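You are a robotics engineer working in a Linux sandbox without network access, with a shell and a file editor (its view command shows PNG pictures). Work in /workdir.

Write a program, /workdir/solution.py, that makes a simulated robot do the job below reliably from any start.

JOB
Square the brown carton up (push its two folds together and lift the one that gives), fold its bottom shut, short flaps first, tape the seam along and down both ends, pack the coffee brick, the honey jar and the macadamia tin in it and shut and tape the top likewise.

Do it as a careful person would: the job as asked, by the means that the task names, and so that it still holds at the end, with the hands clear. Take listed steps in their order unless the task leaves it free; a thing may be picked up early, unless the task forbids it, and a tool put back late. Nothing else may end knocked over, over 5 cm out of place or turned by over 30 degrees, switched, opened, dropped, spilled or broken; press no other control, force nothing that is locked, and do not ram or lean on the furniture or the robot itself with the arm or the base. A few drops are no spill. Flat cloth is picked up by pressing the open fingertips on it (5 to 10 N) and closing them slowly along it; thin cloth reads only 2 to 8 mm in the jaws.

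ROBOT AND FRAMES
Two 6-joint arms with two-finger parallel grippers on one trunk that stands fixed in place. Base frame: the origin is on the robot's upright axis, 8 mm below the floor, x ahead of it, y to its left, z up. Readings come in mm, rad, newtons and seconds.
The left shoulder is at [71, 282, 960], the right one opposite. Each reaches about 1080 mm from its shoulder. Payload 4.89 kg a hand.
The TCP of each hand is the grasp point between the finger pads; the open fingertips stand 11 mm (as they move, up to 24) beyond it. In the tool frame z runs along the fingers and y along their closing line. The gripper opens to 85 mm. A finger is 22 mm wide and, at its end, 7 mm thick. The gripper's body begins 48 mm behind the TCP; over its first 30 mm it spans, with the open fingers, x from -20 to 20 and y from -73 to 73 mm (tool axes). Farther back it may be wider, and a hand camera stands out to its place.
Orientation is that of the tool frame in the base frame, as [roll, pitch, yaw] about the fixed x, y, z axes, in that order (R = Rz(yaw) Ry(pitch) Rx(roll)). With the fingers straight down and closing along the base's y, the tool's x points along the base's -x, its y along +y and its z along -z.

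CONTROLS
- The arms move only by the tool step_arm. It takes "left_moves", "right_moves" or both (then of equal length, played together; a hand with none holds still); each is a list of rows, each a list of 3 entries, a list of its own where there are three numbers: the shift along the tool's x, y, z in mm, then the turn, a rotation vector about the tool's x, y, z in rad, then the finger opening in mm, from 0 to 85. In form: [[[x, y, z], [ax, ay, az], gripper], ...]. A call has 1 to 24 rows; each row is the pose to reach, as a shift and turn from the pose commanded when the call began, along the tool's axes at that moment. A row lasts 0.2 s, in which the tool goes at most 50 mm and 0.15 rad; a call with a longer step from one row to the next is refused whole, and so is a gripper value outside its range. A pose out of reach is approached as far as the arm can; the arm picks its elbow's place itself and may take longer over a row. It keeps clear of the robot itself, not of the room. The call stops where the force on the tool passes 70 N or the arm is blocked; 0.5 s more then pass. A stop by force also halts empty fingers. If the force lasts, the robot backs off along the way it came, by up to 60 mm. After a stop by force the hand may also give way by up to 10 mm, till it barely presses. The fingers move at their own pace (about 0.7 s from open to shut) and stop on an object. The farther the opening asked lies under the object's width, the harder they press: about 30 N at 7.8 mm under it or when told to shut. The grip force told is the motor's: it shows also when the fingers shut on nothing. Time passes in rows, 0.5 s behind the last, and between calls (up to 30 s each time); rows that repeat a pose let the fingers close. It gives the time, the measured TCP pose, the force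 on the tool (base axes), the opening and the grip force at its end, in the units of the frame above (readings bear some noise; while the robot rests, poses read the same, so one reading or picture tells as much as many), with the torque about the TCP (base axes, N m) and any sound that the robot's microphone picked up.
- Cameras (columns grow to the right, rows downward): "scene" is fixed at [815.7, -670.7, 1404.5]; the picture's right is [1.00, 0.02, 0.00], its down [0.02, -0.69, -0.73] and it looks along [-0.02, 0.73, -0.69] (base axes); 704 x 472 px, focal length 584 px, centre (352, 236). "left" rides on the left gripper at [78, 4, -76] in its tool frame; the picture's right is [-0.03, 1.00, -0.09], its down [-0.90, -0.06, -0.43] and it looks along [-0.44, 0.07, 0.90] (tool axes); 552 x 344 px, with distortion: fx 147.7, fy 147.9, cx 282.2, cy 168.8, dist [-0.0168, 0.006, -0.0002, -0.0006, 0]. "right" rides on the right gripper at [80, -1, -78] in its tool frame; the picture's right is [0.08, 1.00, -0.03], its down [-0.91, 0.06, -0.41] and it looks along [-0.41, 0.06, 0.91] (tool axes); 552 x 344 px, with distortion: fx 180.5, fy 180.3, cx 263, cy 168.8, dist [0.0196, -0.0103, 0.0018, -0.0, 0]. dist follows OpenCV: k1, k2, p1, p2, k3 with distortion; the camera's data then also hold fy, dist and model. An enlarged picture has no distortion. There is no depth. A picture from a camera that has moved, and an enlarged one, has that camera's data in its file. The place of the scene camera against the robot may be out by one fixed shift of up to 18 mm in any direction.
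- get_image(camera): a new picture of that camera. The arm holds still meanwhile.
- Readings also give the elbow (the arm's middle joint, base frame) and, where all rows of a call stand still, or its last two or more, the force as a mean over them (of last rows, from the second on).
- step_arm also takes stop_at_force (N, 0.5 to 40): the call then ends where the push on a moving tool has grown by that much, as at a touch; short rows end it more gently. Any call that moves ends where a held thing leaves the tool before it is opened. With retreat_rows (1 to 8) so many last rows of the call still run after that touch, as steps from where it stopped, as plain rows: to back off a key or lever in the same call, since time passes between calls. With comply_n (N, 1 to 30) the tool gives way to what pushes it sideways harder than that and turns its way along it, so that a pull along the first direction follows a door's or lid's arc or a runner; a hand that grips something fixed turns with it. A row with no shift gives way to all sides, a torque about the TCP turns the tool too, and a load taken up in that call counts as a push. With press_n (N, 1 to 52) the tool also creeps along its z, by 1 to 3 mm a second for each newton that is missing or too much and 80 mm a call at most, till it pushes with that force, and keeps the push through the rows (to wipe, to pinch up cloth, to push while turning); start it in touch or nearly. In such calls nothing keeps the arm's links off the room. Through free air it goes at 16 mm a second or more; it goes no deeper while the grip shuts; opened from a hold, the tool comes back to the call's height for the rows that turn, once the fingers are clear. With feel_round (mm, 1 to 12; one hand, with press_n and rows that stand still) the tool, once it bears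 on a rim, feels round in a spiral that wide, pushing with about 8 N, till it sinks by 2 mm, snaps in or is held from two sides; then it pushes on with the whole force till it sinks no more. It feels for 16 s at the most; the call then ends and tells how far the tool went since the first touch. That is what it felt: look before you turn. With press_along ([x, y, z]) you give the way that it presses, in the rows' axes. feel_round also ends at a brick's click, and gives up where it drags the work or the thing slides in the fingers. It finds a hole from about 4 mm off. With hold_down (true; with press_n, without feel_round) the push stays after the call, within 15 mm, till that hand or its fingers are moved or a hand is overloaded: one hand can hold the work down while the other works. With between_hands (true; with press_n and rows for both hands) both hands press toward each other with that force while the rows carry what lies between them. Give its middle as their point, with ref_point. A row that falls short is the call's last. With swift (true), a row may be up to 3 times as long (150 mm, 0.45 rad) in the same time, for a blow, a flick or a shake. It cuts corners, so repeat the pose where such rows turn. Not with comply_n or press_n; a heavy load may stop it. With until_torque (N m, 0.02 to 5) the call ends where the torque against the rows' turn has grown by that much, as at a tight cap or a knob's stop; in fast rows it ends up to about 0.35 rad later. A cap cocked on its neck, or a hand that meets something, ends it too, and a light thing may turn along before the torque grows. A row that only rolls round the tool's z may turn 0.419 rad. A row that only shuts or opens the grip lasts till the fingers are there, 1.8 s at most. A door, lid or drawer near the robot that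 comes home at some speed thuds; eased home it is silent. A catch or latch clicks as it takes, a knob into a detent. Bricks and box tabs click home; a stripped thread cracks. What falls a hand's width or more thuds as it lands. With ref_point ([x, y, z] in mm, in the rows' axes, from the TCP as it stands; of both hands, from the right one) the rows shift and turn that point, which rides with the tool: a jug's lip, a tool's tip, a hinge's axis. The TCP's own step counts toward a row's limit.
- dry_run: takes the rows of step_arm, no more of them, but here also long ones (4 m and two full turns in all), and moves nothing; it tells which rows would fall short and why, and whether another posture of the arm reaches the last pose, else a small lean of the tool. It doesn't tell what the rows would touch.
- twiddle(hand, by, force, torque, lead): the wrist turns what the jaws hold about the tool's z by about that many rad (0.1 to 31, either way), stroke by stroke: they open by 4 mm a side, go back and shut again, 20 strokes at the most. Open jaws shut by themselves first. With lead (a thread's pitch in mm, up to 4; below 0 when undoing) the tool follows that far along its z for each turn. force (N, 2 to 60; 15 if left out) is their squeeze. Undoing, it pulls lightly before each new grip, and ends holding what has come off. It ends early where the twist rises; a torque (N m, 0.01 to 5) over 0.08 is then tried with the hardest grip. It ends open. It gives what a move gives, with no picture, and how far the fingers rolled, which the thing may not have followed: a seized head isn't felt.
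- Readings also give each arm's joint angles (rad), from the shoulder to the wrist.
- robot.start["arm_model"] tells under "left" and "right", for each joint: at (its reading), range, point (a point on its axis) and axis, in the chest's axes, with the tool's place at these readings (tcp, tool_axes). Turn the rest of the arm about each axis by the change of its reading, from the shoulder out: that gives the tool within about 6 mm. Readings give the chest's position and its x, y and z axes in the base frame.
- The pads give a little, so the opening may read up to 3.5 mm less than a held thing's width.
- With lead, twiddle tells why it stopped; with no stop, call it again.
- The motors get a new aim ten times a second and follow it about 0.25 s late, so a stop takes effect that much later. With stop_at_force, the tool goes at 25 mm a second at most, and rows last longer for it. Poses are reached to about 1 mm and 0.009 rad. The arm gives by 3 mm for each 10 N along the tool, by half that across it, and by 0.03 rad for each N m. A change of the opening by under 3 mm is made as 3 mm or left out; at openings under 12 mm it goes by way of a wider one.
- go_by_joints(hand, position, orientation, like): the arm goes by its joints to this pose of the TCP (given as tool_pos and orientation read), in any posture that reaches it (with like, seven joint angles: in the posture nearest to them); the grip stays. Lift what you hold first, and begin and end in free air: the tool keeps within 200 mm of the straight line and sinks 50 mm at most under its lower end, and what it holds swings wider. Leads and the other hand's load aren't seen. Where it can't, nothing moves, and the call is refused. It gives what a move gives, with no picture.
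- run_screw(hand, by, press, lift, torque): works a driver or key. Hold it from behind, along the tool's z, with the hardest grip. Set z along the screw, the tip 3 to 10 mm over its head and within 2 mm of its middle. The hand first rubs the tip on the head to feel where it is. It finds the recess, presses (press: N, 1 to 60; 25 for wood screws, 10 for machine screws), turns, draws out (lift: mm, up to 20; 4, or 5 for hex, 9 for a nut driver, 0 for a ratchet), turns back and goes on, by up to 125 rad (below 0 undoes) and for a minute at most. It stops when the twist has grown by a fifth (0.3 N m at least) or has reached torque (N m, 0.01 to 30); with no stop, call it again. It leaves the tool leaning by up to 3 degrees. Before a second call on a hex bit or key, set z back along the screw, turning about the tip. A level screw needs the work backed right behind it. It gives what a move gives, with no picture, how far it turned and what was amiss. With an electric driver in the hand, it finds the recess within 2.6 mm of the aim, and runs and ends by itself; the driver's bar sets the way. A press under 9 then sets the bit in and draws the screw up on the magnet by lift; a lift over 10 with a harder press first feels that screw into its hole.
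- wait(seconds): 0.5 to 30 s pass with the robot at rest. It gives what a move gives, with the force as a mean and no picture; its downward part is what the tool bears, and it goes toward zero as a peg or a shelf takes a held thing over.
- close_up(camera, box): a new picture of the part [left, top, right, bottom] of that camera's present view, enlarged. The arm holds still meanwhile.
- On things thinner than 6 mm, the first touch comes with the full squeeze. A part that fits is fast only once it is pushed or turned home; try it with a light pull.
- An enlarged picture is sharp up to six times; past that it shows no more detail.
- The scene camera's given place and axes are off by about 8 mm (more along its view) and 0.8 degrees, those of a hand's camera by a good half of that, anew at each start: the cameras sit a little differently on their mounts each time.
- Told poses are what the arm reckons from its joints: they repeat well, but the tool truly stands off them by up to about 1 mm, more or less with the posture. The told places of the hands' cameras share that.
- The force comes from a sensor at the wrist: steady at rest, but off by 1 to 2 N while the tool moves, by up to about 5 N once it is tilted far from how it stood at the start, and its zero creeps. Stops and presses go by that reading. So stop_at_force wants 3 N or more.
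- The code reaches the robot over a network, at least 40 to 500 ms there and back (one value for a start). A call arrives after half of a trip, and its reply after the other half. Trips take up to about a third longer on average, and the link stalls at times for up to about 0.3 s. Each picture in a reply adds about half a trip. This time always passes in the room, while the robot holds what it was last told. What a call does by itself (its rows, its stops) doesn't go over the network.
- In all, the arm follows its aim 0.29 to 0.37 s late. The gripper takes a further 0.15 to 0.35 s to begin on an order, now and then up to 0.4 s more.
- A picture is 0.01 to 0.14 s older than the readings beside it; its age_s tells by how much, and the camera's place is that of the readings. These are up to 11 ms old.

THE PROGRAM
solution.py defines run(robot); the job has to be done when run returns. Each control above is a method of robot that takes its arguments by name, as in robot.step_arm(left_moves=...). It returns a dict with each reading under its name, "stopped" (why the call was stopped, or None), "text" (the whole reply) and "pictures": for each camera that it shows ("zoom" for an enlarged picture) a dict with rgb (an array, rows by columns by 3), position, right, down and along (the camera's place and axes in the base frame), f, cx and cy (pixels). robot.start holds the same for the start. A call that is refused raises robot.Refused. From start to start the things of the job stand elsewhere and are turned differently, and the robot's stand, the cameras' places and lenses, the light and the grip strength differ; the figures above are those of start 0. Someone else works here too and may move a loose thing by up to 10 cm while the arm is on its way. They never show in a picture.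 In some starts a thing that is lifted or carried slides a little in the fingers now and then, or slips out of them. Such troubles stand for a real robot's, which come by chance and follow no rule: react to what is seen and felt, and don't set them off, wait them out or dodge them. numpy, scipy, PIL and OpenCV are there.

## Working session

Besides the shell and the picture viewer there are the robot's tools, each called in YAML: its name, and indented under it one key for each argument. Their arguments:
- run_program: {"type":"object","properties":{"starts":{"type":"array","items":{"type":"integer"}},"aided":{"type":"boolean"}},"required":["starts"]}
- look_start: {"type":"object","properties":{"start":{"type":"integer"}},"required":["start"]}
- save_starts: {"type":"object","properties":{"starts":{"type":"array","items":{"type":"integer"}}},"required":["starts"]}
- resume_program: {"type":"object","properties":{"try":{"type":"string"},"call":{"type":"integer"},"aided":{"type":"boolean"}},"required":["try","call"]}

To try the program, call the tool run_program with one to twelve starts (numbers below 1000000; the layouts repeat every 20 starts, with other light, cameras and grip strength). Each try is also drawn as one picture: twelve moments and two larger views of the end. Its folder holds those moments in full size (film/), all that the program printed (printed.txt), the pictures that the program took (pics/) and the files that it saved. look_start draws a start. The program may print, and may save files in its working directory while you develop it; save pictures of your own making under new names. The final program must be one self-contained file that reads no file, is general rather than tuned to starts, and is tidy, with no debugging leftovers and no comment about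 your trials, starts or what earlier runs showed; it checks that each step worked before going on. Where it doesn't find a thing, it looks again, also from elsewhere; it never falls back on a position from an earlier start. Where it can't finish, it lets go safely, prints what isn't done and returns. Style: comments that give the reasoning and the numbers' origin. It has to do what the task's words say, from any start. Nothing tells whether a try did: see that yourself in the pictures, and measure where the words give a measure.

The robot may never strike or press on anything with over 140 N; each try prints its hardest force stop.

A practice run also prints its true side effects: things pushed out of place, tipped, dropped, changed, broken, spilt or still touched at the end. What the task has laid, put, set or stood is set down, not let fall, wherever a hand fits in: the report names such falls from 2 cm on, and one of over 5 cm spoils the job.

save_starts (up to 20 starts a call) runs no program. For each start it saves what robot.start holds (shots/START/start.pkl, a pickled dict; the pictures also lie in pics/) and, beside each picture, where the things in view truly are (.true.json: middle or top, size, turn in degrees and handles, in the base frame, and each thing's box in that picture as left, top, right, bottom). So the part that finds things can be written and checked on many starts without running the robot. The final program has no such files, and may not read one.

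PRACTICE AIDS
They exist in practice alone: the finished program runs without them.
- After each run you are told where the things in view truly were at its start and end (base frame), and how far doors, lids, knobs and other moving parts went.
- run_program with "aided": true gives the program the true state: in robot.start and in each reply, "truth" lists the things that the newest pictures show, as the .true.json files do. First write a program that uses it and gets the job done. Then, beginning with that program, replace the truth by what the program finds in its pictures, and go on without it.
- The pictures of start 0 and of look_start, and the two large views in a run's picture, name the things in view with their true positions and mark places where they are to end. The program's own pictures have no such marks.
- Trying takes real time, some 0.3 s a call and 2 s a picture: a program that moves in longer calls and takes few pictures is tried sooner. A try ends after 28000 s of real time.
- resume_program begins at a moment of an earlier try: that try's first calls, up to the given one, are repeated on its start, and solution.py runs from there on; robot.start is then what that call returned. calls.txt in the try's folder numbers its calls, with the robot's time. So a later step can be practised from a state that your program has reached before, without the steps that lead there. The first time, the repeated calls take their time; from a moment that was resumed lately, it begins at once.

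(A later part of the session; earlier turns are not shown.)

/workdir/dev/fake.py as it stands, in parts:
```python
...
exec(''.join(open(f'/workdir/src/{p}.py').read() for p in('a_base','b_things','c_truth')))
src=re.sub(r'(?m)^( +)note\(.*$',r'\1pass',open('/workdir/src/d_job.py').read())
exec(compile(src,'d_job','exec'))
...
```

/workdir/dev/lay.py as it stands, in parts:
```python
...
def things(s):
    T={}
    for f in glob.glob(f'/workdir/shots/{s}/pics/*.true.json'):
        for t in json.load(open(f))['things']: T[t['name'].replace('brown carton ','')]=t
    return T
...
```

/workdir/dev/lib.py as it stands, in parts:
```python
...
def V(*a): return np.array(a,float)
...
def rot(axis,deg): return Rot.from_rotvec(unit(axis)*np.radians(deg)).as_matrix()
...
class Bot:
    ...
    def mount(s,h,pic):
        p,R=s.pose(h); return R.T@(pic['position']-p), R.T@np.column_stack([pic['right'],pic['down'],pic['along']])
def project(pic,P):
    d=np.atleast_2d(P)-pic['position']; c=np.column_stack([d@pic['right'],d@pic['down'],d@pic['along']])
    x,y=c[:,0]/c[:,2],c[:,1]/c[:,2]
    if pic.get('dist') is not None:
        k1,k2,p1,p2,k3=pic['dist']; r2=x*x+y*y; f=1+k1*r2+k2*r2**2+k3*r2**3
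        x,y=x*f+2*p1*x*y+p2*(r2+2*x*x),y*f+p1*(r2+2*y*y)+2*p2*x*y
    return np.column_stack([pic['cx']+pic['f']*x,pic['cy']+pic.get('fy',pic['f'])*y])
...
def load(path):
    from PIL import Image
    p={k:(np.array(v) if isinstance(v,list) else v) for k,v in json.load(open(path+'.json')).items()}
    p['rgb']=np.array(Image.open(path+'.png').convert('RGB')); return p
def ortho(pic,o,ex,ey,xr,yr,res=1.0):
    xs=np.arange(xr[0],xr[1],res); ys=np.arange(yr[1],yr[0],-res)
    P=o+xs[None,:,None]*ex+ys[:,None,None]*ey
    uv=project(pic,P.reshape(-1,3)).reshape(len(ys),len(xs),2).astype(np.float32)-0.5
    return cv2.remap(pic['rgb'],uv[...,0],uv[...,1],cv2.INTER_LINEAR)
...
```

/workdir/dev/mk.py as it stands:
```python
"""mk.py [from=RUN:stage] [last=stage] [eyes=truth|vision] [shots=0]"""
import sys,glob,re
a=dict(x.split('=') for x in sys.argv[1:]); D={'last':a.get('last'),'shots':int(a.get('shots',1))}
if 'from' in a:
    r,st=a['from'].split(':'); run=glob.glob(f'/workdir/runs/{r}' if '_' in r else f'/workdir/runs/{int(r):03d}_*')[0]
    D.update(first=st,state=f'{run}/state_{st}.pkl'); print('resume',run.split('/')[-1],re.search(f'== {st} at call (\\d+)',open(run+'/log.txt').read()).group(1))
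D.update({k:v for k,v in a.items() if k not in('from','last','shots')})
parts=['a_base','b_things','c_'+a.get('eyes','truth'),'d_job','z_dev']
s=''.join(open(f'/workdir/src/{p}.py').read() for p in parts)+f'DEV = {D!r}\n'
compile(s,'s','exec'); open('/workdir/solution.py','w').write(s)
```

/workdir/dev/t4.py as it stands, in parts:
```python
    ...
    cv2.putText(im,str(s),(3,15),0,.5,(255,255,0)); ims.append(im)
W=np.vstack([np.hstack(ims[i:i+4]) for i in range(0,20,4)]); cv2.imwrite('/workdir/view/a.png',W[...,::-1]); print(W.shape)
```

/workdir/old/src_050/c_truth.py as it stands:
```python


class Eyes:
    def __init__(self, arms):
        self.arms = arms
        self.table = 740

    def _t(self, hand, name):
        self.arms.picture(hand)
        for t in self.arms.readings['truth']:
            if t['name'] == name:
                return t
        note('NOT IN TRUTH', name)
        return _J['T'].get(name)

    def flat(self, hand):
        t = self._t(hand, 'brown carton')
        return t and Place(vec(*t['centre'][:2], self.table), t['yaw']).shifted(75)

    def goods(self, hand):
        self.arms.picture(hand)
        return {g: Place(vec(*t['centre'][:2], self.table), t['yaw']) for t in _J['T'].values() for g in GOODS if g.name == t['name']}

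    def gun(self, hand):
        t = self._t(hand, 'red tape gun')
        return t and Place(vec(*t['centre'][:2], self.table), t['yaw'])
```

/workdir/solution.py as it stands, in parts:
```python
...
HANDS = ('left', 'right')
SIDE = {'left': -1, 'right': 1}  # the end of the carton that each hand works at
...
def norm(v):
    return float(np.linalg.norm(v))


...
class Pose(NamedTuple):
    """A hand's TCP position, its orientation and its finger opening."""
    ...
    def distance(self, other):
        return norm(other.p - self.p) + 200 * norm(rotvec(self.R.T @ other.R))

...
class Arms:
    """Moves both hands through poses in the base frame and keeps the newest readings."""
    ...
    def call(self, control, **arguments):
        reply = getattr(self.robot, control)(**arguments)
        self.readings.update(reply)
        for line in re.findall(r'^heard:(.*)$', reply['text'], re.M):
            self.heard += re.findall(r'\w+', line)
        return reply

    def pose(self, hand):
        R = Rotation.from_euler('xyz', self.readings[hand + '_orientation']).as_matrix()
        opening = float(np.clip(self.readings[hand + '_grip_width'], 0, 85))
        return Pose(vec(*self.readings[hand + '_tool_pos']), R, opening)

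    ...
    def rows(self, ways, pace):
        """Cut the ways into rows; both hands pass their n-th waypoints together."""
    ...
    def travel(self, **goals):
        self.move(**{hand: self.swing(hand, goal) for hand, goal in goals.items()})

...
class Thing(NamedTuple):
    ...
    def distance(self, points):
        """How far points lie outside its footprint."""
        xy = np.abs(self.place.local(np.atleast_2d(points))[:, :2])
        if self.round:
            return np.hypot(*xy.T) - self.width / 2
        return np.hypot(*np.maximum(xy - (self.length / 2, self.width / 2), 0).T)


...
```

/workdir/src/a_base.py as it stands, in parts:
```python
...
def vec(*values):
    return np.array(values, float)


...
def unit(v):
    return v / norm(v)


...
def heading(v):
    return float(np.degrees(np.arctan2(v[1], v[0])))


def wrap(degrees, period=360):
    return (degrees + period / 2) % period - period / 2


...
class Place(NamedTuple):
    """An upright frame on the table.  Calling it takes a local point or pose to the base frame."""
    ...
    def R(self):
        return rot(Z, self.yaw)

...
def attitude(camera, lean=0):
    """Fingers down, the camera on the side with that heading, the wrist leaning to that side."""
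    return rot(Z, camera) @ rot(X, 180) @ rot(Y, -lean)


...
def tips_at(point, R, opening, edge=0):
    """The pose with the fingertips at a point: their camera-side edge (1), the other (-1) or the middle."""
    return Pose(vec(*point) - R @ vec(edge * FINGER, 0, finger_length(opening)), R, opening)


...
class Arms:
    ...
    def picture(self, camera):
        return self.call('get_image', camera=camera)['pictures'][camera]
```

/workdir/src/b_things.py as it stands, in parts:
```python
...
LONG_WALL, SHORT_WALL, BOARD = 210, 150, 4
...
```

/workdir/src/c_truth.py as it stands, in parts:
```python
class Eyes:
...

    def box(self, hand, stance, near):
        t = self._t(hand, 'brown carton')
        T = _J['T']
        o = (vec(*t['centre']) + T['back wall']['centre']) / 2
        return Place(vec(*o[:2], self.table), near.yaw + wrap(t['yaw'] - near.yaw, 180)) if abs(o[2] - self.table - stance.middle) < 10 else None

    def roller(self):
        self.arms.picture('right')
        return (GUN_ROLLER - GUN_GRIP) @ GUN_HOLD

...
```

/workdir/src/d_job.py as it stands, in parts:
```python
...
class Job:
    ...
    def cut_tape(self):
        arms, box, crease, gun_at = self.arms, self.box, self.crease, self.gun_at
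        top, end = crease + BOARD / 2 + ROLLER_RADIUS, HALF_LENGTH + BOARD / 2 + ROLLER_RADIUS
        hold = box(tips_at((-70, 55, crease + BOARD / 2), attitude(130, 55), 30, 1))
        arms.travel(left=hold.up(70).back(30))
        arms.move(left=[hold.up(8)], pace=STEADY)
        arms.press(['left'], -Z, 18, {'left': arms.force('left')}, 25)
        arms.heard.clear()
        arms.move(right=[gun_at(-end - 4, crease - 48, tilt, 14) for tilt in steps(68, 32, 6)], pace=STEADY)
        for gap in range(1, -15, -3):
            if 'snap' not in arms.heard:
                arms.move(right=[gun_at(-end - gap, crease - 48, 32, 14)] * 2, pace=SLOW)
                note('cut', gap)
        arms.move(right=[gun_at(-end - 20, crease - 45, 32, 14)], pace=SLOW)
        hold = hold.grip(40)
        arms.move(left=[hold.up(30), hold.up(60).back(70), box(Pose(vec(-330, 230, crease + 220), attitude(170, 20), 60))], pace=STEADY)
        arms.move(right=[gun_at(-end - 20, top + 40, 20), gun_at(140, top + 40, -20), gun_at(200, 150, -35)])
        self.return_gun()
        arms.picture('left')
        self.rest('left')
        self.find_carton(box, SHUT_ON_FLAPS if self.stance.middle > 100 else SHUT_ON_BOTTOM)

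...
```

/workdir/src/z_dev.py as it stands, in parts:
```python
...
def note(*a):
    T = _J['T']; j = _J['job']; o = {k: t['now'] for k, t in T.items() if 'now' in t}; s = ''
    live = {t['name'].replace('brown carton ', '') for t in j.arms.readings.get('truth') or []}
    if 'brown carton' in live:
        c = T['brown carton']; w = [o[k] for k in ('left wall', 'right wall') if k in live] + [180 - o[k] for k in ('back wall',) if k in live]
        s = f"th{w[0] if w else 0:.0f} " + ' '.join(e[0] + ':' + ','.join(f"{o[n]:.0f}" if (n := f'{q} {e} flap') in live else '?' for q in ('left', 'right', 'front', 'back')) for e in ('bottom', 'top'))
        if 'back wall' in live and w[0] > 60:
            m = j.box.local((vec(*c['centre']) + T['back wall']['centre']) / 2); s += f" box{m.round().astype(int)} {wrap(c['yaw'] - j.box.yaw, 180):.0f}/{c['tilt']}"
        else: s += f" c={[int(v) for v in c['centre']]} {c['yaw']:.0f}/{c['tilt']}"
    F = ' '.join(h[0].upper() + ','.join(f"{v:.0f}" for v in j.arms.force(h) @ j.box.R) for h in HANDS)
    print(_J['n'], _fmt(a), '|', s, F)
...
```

```bash
cd /workdir && python3 - <<'E'
s=open('src/d_job.py').read()
s=s.replace("tips_at((-70, 55, crease + BOARD / 2), attitude(130, 55), 30, 1)","tips_at((-65, 55, crease + BOARD / 2), attitude(138, 63), 30, 1)")
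open('src/d_job.py','w').write(s)
s=open('src/c_truth.py').read()
a=s.index("    def box("); b=s.index("    def roller")
s=s[:a]+'''    def box(self, hand, stance, near):
        self.arms.picture(hand)
        o, yaw = true_box(self.arms.readings['truth'], near.o + stance.middle * Z)
        return Place(vec(*o[:2], self.table), near.yaw + wrap(yaw - near.yaw, 180)) if abs(o[2] - self.table - stance.middle) < 10 else None

'''+s[b:]
s+='''

def true_box(truth, guess):
    T = {t['name'].replace('brown carton ', ''): t for t in truth}
    for name, half, turn in (('back wall', 77, 0), ('right wall', 107, 90), ('left wall', 107, 90)):
        if name in T:
            t = T[name]; c = vec(*t['centre']); d = unit(c - t['pivot']); a = unit(vec(*t['axis'])); n = np.cross(a, d)
            return c + half * n * np.sign((guess - c) @ n), heading(d) + turn if abs(a[2]) > 0.5 else heading(a) + 90
    print('NO WALL IN TRUTH')
    return guess, -92
'''
open('src/c_truth.py','w').write(s)
s=open('src/z_dev.py').read()
s=s.replace("    if 'brown carton' in live:\n        c = T['brown carton']; w =","    if 'brown carton' in live or 'back wall' in live:\n        c = T.get('brown carton'); w =")
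s=s.replace("        if 'back wall' in live and w[0] > 60:","        if 'brown carton' not in live: pass\n        elif 'back wall' in live and w[0] > 60:")
open('src/z_dev.py','w').write(s)
E
python3 dev/fake.py 11 0 | grep "^gap\|^table" | cut -c1-400; python3 dev/mk.py shots=1
cat > dev/pics.py <<'E'
import pickle,glob,numpy as np,cv2
def pics(pat='*',by=None,stage=None):
    for f in sorted(glob.glob(f'/workdir/runs/{pat}/pic*.pkl')):
        if int(f.split('/')[-2][:3])<52: continue
        d=pickle.load(open(f,'rb')); d['f']=f; d['id']=f.split('/')[-2].replace('_start','s')+':'+f[-8:-4].lstrip('0')
        if (by is None or by in d['by']) and (stage is None or d['stage'].startswith(stage)): yield d
def sheet(ims,cols,w=None,out='/workdir/view/a.png',labels=None):
    if w: ims=[cv2.resize(i,(w,i.shape[0]*w//i.shape[1]),interpolation=cv2.INTER_AREA) for i in ims]
    ims=[np.dstack([i]*3) if i.ndim==2 else i for i in ims]
    h=max(i.shape[0] for i in ims); w=max(i.shape[1] for i in ims); W=np.zeros((h*-(-len(ims)//cols),w*cols,3),np.uint8)
    for k,i in enumerate(ims):
        y,x=k//cols*h,k%cols*w; W[y:y+i.shape[0],x:x+i.shape[1]]=i
        if labels: cv2.putText(W,labels[k],(x+2,y+11),0,0.4,(255,255,0))
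    cv2.imwrite(out,W[...,::-1]); print(W.shape)
E
python3 - <<'E'
import sys; sys.path.insert(0,'/workdir/dev')
from pics import *
D=[d for d in pics('05[23]*',stage='survey') if 'calibrate' in d['by'] or 'gun' in d['by']]
D=[d for d in D if not d['id'].startswith('052s0')]
print([(d['id'],d['cam'],round(d['pic']['f'])) for d in D])
sheet([d['pic']['rgb'] for d in D[:15]],3,480,labels=[d['id'] for d in D])
E
```

```text
table 17.7 by_the_ends:344<356l L11 | 17.8 by_the_ends:344<354l L11 | 18.9 by_the_ends:344<356r L0 | 19.4 by_the_ends:344<354r L0 | 30.3 square:329l L0
gap 12.9 fold_flaps:486<446 grip-grip L0 | 19.2 cut_tape:614 grip-roll L0 | 19.2 cut_tape:611 grip-roll L0 | 21 cut_tape:616 grip-roll L0 | 27.8 cut_tape:618 grip-roll L0
[('052s11:2', 'left', 232), ('052s11:3', 'right', 149), ('052s11:10', 'right', 149), ('053s0:2', 'left', 148), ('053s0:3', 'right', 180), ('053s0:10', 'right', 180), ('053s1:2', 'left', 163), ('053s1:3', 'right', 186), ('053s1:10', 'right', 186), ('053s2:2', 'left', 263), ('053s2:3', 'right', 155), ('053s2:10', 'right', 155), ('053s3:2', 'left', 174), ('053s3:3', 'right', 150), ('053s3:10', 'right', 150)]
(1495, 1440, 3)
```

View /workdir/view/a.png

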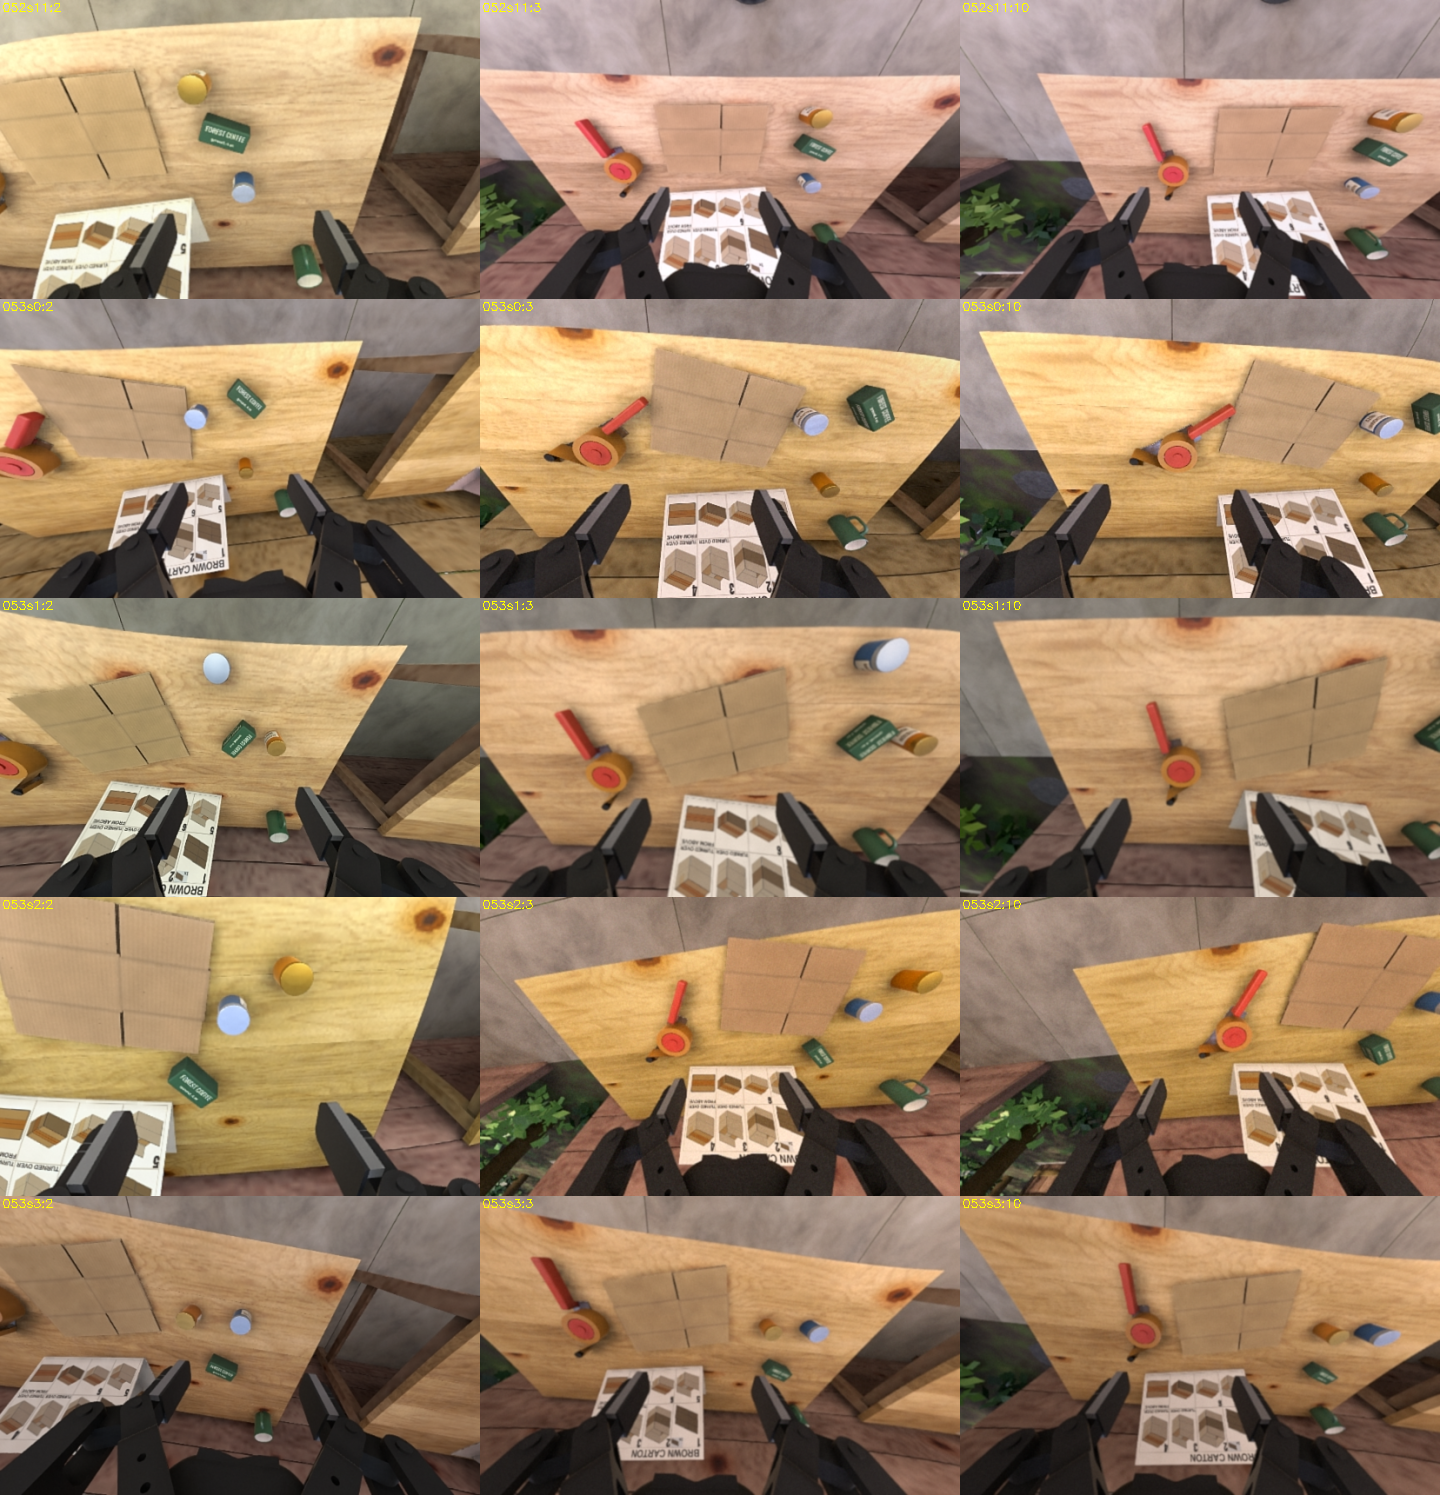

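```bash
cd /workdir
for f in $(ls runs/*/pics/*zoom*.json | tail -40 | awk 'NR%13==1'); do echo $f; cat $f | tr -d '\n ' ; python3 -c "
from PIL import Image; print(Image.open('${f%.json}.png').size)"; done; python3 - <<'E'
import sys; sys.path.insert(0,'/workdir/dev')
from pics import *
D=[d for d in pics('053_start1') if d['cam']!='scene']
print([(d['id'][6:],d['by'][-2] if d['by'][-1]=='_t' else d['by'][-1]) for d in D])
print({k:v for k,v in D[0]['pic'].items() if k!='rgb'})
E
```

```text
runs/031_start11/pics/276_zoom.json
{"position":[757.6,-683.9,1456.8],"right":[0.9843,-0.1763,0.0],"down":[-0.134,-0.748,-0.65],"along":[0.1146,0.6398,-0.7599],"f":1685.0,"cx":462.1,"cy":356.6,"age_s":0.046}(704, 472)
runs/035_start11/pics/374_zoom.json
{"position":[757.6,-683.9,1456.8],"right":[0.9843,-0.1763,0.0],"down":[-0.134,-0.748,-0.65],"along":[0.1146,0.6398,-0.7599],"f":1685.0,"cx":462.1,"cy":356.6,"age_s":0.046}(704, 472)
[('2', 'calibrate'), ('3', 'calibrate'), ('4', 'flat'), ('8', 'flat'), ('10', 'gun'), ('11', 'good'), ('12', 'good'), ('13', 'good'), ('14', 'good'), ('15', 'good'), ('16', 'good'), ('18', 'good'), ('29', 'good'), ('30', 'good'), ('32', 'good'), ('44', 'flat'), ('56', 'flat'), ('87', 'box'), ('90', 'box'), ('105', 'box'), ('114', 'box'), ('138', 'gun'), ('141', 'gun'), ('146', 'roller'), ('150', 'roller'), ('161', 'roller'), ('171', 'roller'), ('183', 'roller'), ('212', 'gun'), ('214', 'cut_tape'), ('218', 'box'), ('221', 'box'), ('235', 'box'), ('238', 'box'), ('252', 'box'), ('255', 'good'), ('257', 'good'), ('263', 'box'), ('264', 'pack_good'), ('271', 'good'), ('275', 'box'), ('277', 'good'), ('279', 'good'), ('285', 'box'), ('286', 'pack_good'), ('293', 'good'), ('297', 'box'), ('299', 'good'), ('301', 'good'), ('307', 'box'), ('308', 'pack_good'),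 ('315', 'good'), ('319', 'box'), ('328', 'box'), ('352', 'gun'), ('355', 'gun'), ('360', 'roller'), ('364', 'roller'), ('375', 'roller'), ('386', 'roller'), ('399', 'roller'), ('426', 'gun'), ('428', 'cut_tape'), ('432', 'box')]
{'position': array([ 656.4,  188.9, 1149.3]), 'right': array([ 0.018 ,  0.9998, -0.011 ]), 'down': array([ 0.8382, -0.0091,  0.5453]), 'along': array([ 0.5451, -0.0191, -0.8381]), 'f': 162.9, 'cx': 271.8, 'cy': 174.3, 'fy': 163.1, 'dist': array([ 0.0292,  0.0111, -0.0002,  0.0003,  0.    ]), 'model': 'radial', 'age_s': 0.048}
```

```bash
cd /workdir && python3 - <<'E'
import sys; sys.path.insert(0,'/workdir/dev')
from pics import *
D=[d for d in pics('053_start1') if int(d['id'][6:]) in (18,56,87,105,114,141,146,150,161,183,212,218,235,257,263,293,301,315,319,432)]
sheet([d['pic']['rgb'] for d in D],4,390,labels=[d['id'] for d in D])
E
grep -l '"f": *[0-9]\{3\}\.' runs/*/pics/*zoom*.json | tail -3 | while read f; do cat $f | tr -d '\n '; python3 -c "
from PIL import Image; print(Image.open('${f%.json}.png').size)"; done; grep -h zoom runs/*/log.txt runs/*/printed.txt | grep -v scene | tail -3
```

```text
(1215, 1560, 3)
{"position":[598.2,82.2,1047.9],"right":[-0.4948,0.7418,-0.4528],"down":[0.1024,0.5671,0.8172],"along":[0.863,0.358,-0.3565],"f":608.5,"cx":261.9,"cy":599.3,"age_s":0.042}(552, 347)
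{"position":[590.0,94.8,1127.9],"right":[-0.4947,0.7418,-0.4529],"down":[0.1022,0.5671,0.8173],"along":[0.8631,0.358,-0.3564],"f":631.4,"cx":199.0,"cy":722.6,"age_s":0.031}(552, 347)
{"position":[589.9,94.8,1127.9],"right":[-0.4947,0.7417,-0.4529],"down":[0.1023,0.5672,0.8173],"along":[0.863,0.358,-0.3565],"f":631.4,"cx":199.0,"cy":722.6,"age_s":0.043}(552, 347)
[11] zoom right [211.956, 137.8975, 322.044, 206.70250000000001]
[13] zoom right [222.9648, 144.77800000000002, 311.03520000000003, 199.822]
[15] zoom right [211.956, 137.8975, 322.044, 206.70250000000001]
```

View /workdir/view/a.png

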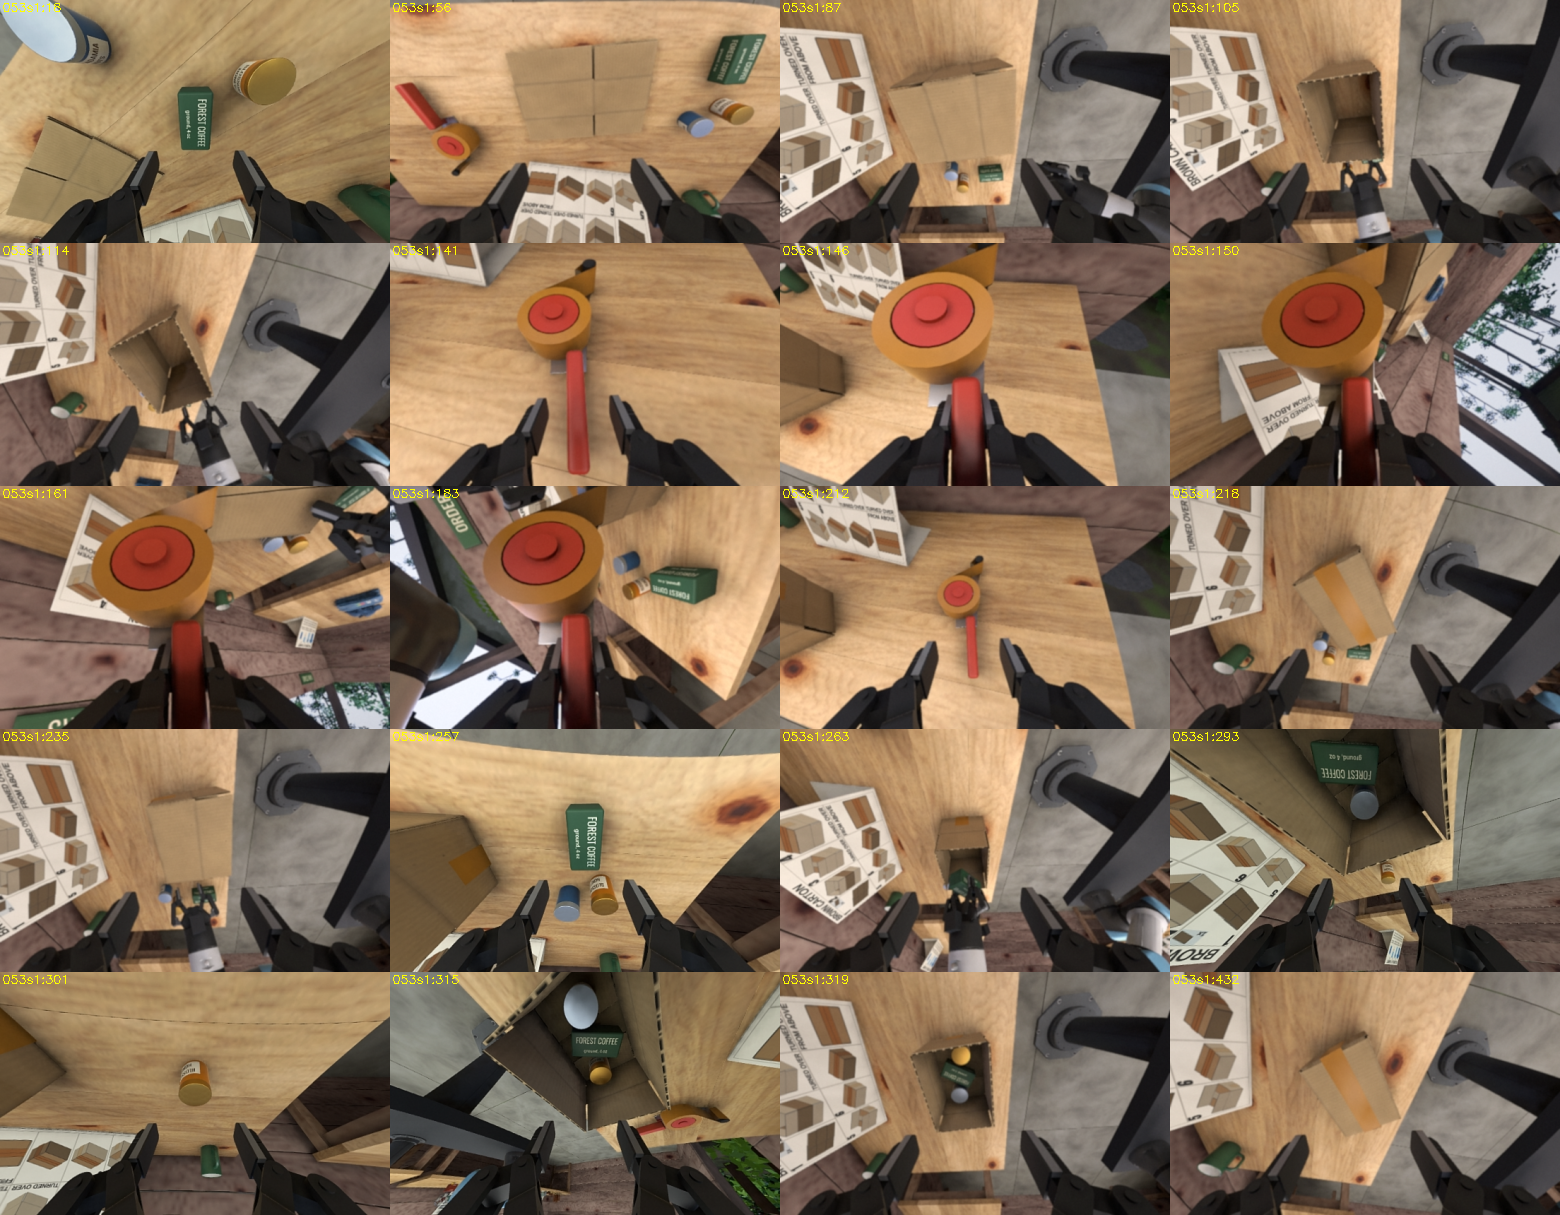

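```bash
cd /workdir && python3 - <<'E'
import sys; sys.path.insert(0,'/workdir/dev')
from pics import *
from lib import *
import lay
np.set_printoptions(precision=2)
S={}
def col(p,P):
    uv=project(p,P).astype(int); h,w=p['rgb'].shape[:2]; ok=(uv[:,0]>=0)&(uv[:,0]<w)&(uv[:,1]>=0)&(uv[:,1]<h*.62)
    return np.median(np.log(p['rgb'][uv[ok,1],uv[ok,0]]+8.),axis=0) if ok.mean()>.3 else None
rng=np.random.default_rng(0)
for s in range(40):
    T=lay.things(s); zt=T['honey jar']['foot_top_z'][0]; st=pickle.load(open(f'shots/{s}/start.pkl','rb'))
    for h in('left','right'):
        p=st['pictures'][h]; t=col(p,np.c_[rng.uniform(700,1030,900),rng.uniform(-700,390,900),np.full(900,zt)])
        if t is None: continue
        S.setdefault('table',[]).append([t[1]-t[0],t[2]-t[1],t[1]])
        for n in('honey jar','macadamia tin','coffee brick','red tape gun','back wall'):
            if n not in T: continue
            c=V(*T[n]['centre'][:2],T[n].get('foot_top_z',[0,zt+12])[1])
            if 'gun' in n: c=c+rot(Z,T[n]['yaw'])@V(36,7,0)
            k=col(p,c+np.c_[rng.uniform(-10,10,(40,2)),np.zeros(40)])
            if k is not None and (k-t).max()>-1.1: k=k-t; S.setdefault(n,[]).append([k[1]-k[0],k[2]-k[1],k[1]])
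for n,v in S.items(): print(n,len(v),'g-r',np.percentile(np.array(v)[:,0],[0,5,50,95,100]),'b-g',np.percentile(np.array(v)[:,1],[0,5,50,95,100]),'g',np.percentile(np.array(v)[:,2],[0,50,100]))
ims=[]
for d in pics('053_start[12]'):
    if d['id'] in('053s1:141','053s1:212'):
        t=d['T']['red tape gun']; R=rot(Z,t['yaw']); print(t)
        im=ortho(d['pic'],V(*t['centre'][:2],t['foot_top_z'][0]+52),R[:,0],R[:,1],(-170,170),(-80,80),0.4).copy()
        for x in range(-150,151,50): cv2.line(im,(int((x+170)/.4),0),(int((x+170)/.4),12),(0,0,255))
        for y in range(-50,51,25): cv2.line(im,(0,int((80-y)/.4)),(12,int((80-y)/.4)),(0,0,255))
        ims.append(im)
d=list(pics('053_start3'))[-1]; print([t for t in d['truth'] if 'gun' in t['name']],d['T']['red tape gun'])
ims.append(ortho(d['pic'],V(1000,-560,785),X,Y,(-200,200),(-200,200),1))
sheet(ims,2)
E
```

```text
table 41 g-r [-0.35 -0.3  -0.2  -0.09 -0.06] b-g [-0.47 -0.42 -0.3  -0.21 -0.15] g [4.8  5.04 5.3 ]
macadamia tin 24 g-r [0.2  0.24 0.28 0.37 0.39] b-g [0.21 0.25 0.42 0.49 0.59] g [0.04 0.23 0.55]
coffee brick 11 g-r [0.18 0.19 0.39 0.48 0.5 ] b-g [-0.02  0.    0.07  0.23  0.31] g [-0.38 -0.2   0.23]
back wall 38 g-r [-0.06 -0.06 -0.    0.05  0.07] b-g [-0.1  -0.06 -0.01  0.05  0.08] g [-0.12  0.    0.21]
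honey jar 27 g-r [-0.08 -0.07  0.01  0.08  0.18] b-g [-0.5  -0.42 -0.29  0.    0.26] g [-1.17 -0.11  0.23]
red tape gun 4 g-r [-0.67 -0.65 -0.54 -0.01  0.09] b-g [0.15 0.16 0.28 0.33 0.33] g [-1.17 -0.53 -0.4 ]
{'name': 'red tape gun', 'centre': [894.0, -505.0, 775.0], 'size': [307.0, 125.0, 58.0], 'yaw': 8.0, 'tilt': 0, 'foot_top_z': [746.0, 804.0], 'handles': [[804.0, -535.0, 775.0]]}
{'name': 'red tape gun', 'centre': [900.0, -507.0, 775.0], 'size': [307.0, 125.0, 58.0], 'yaw': 8.0, 'tilt': 0, 'foot_top_z': [746.0, 804.0], 'handles': [[810.0, -538.0, 775.0]]}
[] {'name': 'red tape gun', 'centre': [763.0, -587.0, 1002.0], 'size': [307.0, 125.0, 58.0], 'yaw': 0.0, 'tilt': 0, 'foot_top_z': [972.0, 1033.0], 'handles': [[670.0, -605.0, 1003.0]]}
(800, 1700, 3)
```

View /workdir/view/a.png

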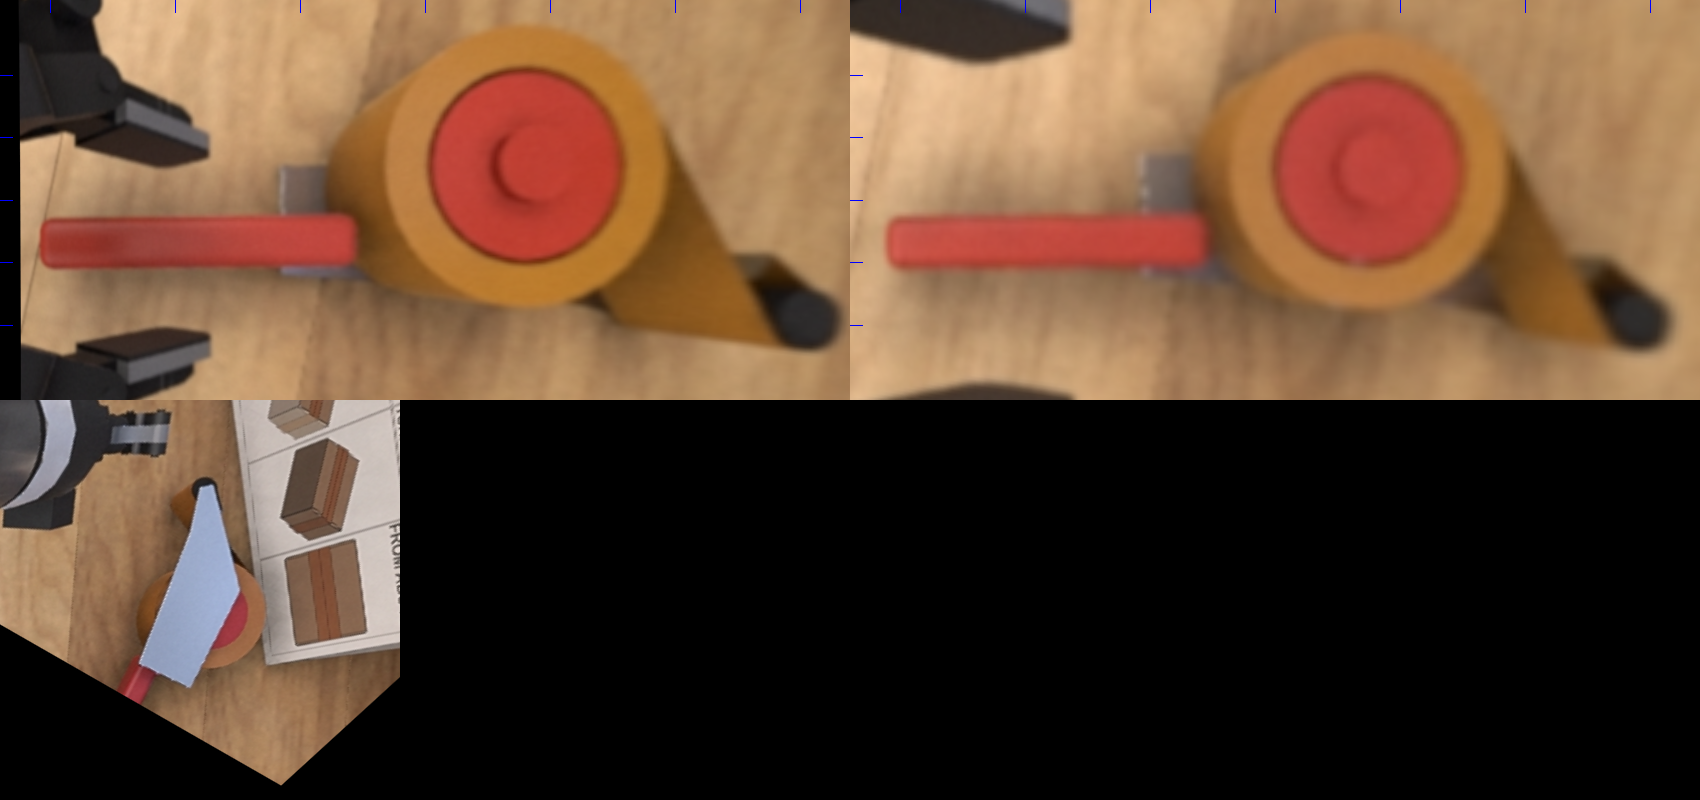

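```bash
cd /workdir && cat > src/c_view.py <<'E'


# ------------------------------------------------------------------------------------ seeing

class View:
    """A picture without distortion, and its camera, set right by a shift and a turn in its own axes."""

    def __init__(self, picture, correction=np.zeros(6)):
        axes = np.column_stack([picture[axis] for axis in ('right', 'down', 'along')])
        self.picture = picture
        self.p = picture['position'] + axes @ correction[:3]
        self.R = axes @ Rotation.from_rotvec(correction[3:], degrees=True).as_matrix()
        self.centre = vec(picture['cx'], picture['cy']) - 0.5  # as an index into the array

    def pixels(self, points):
        seen = (points - self.p) @ self.R
        return self.centre + self.picture['f'] * seen[..., :2] / np.maximum(seen[..., 2:], 1)

    def rays(self, pixels):
        rays = np.insert(pixels - self.centre, 2, self.picture['f'], axis=-1) @ self.R.T
        return rays / np.linalg.norm(rays, axis=-1, keepdims=True)

    def onto(self, z, points):
        """Where the lines of sight through points meet a level plane."""
        return self.p + (points - self.p) * (z - self.p[2]) / (points[..., 2:] - self.p[2])

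    def colours(self, points):
        """Logarithms of the colours at a grid of points, so that light and colour cast only add to them."""
        pixels = np.clip(self.pixels(points), -9, 9999).astype(np.float32)
        image = np.log(self.picture['rgb'] + np.float32(8))
        return cv2.remap(image, pixels, None, cv2.INTER_LINEAR, borderValue=(np.nan,) * 3)


def grid(middle, reach, step):
    """Level points around a middle, with x along the columns and y along the rows."""
    count = int(reach / step)
    y, x = step * np.mgrid[-count:count + 1, -count:count + 1]
    return middle + np.dstack([x, y, 0 * x])
E
python3 - <<'E'
s=''.join(open(f'/workdir/src/{p}.py').read() for p in('a_base','b_things','c_view'))+'''
import pickle
def run(robot):
    arms=Arms(robot); mount={}
    for h in HANDS:
        v=View(robot.start['pictures'][h]); P=arms.pose(h); mount[h]=(v,P)
    out={h:[] for h in HANDS}
    for camera,lean,x,y,z in ((90,0,0,0,290),(135,-15,0,50,280),(270,0,0,0,290),(225,10,-20,-50,300),(180,-15,0,0,270)):
        mid={h:vec(830,-SIDE[h]*230,739) for h in HANDS}
        arms.travel(**{h:Pose(mid[h]+vec(x-20,y*SIDE[h],z),attitude(-SIDE[h]*camera,lean),85) for h in HANDS})
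        for h in HANDS:
            v,P=mount[h]; Q=arms.pose(h)
            px=v.pixels(P.p+(grid(mid[h],160,160).reshape(-1,3)-Q.p)@Q.R@P.R.T)
            H,W=v.picture['rgb'].shape[:2]
            box=np.clip([px.min(0),px.max(0)],0,(W,H)).astype(int).ravel().tolist()
            r=arms.call('close_up',camera=h,box=box); p=r['pictures']['zoom']
            out[h].append(dict(pic=p,box=box,moved=Q.distance(arms.pose(h)),off=arms.aim[h].distance(arms.pose(h))))
    for box in ([0,0,552,344],[200,20,300,320],[100,100,500,150],[260,160,275,170]):
        try: out[str(box)]=arms.call('close_up',camera='left',box=box)['pictures']['zoom']
        except Exception as e: out[str(box)]=str(e)
    pickle.dump(out,open('cal.pkl','wb'))
'''
open('/workdir/solution.py','w').write(s)
E
```

```text
(no output)
```

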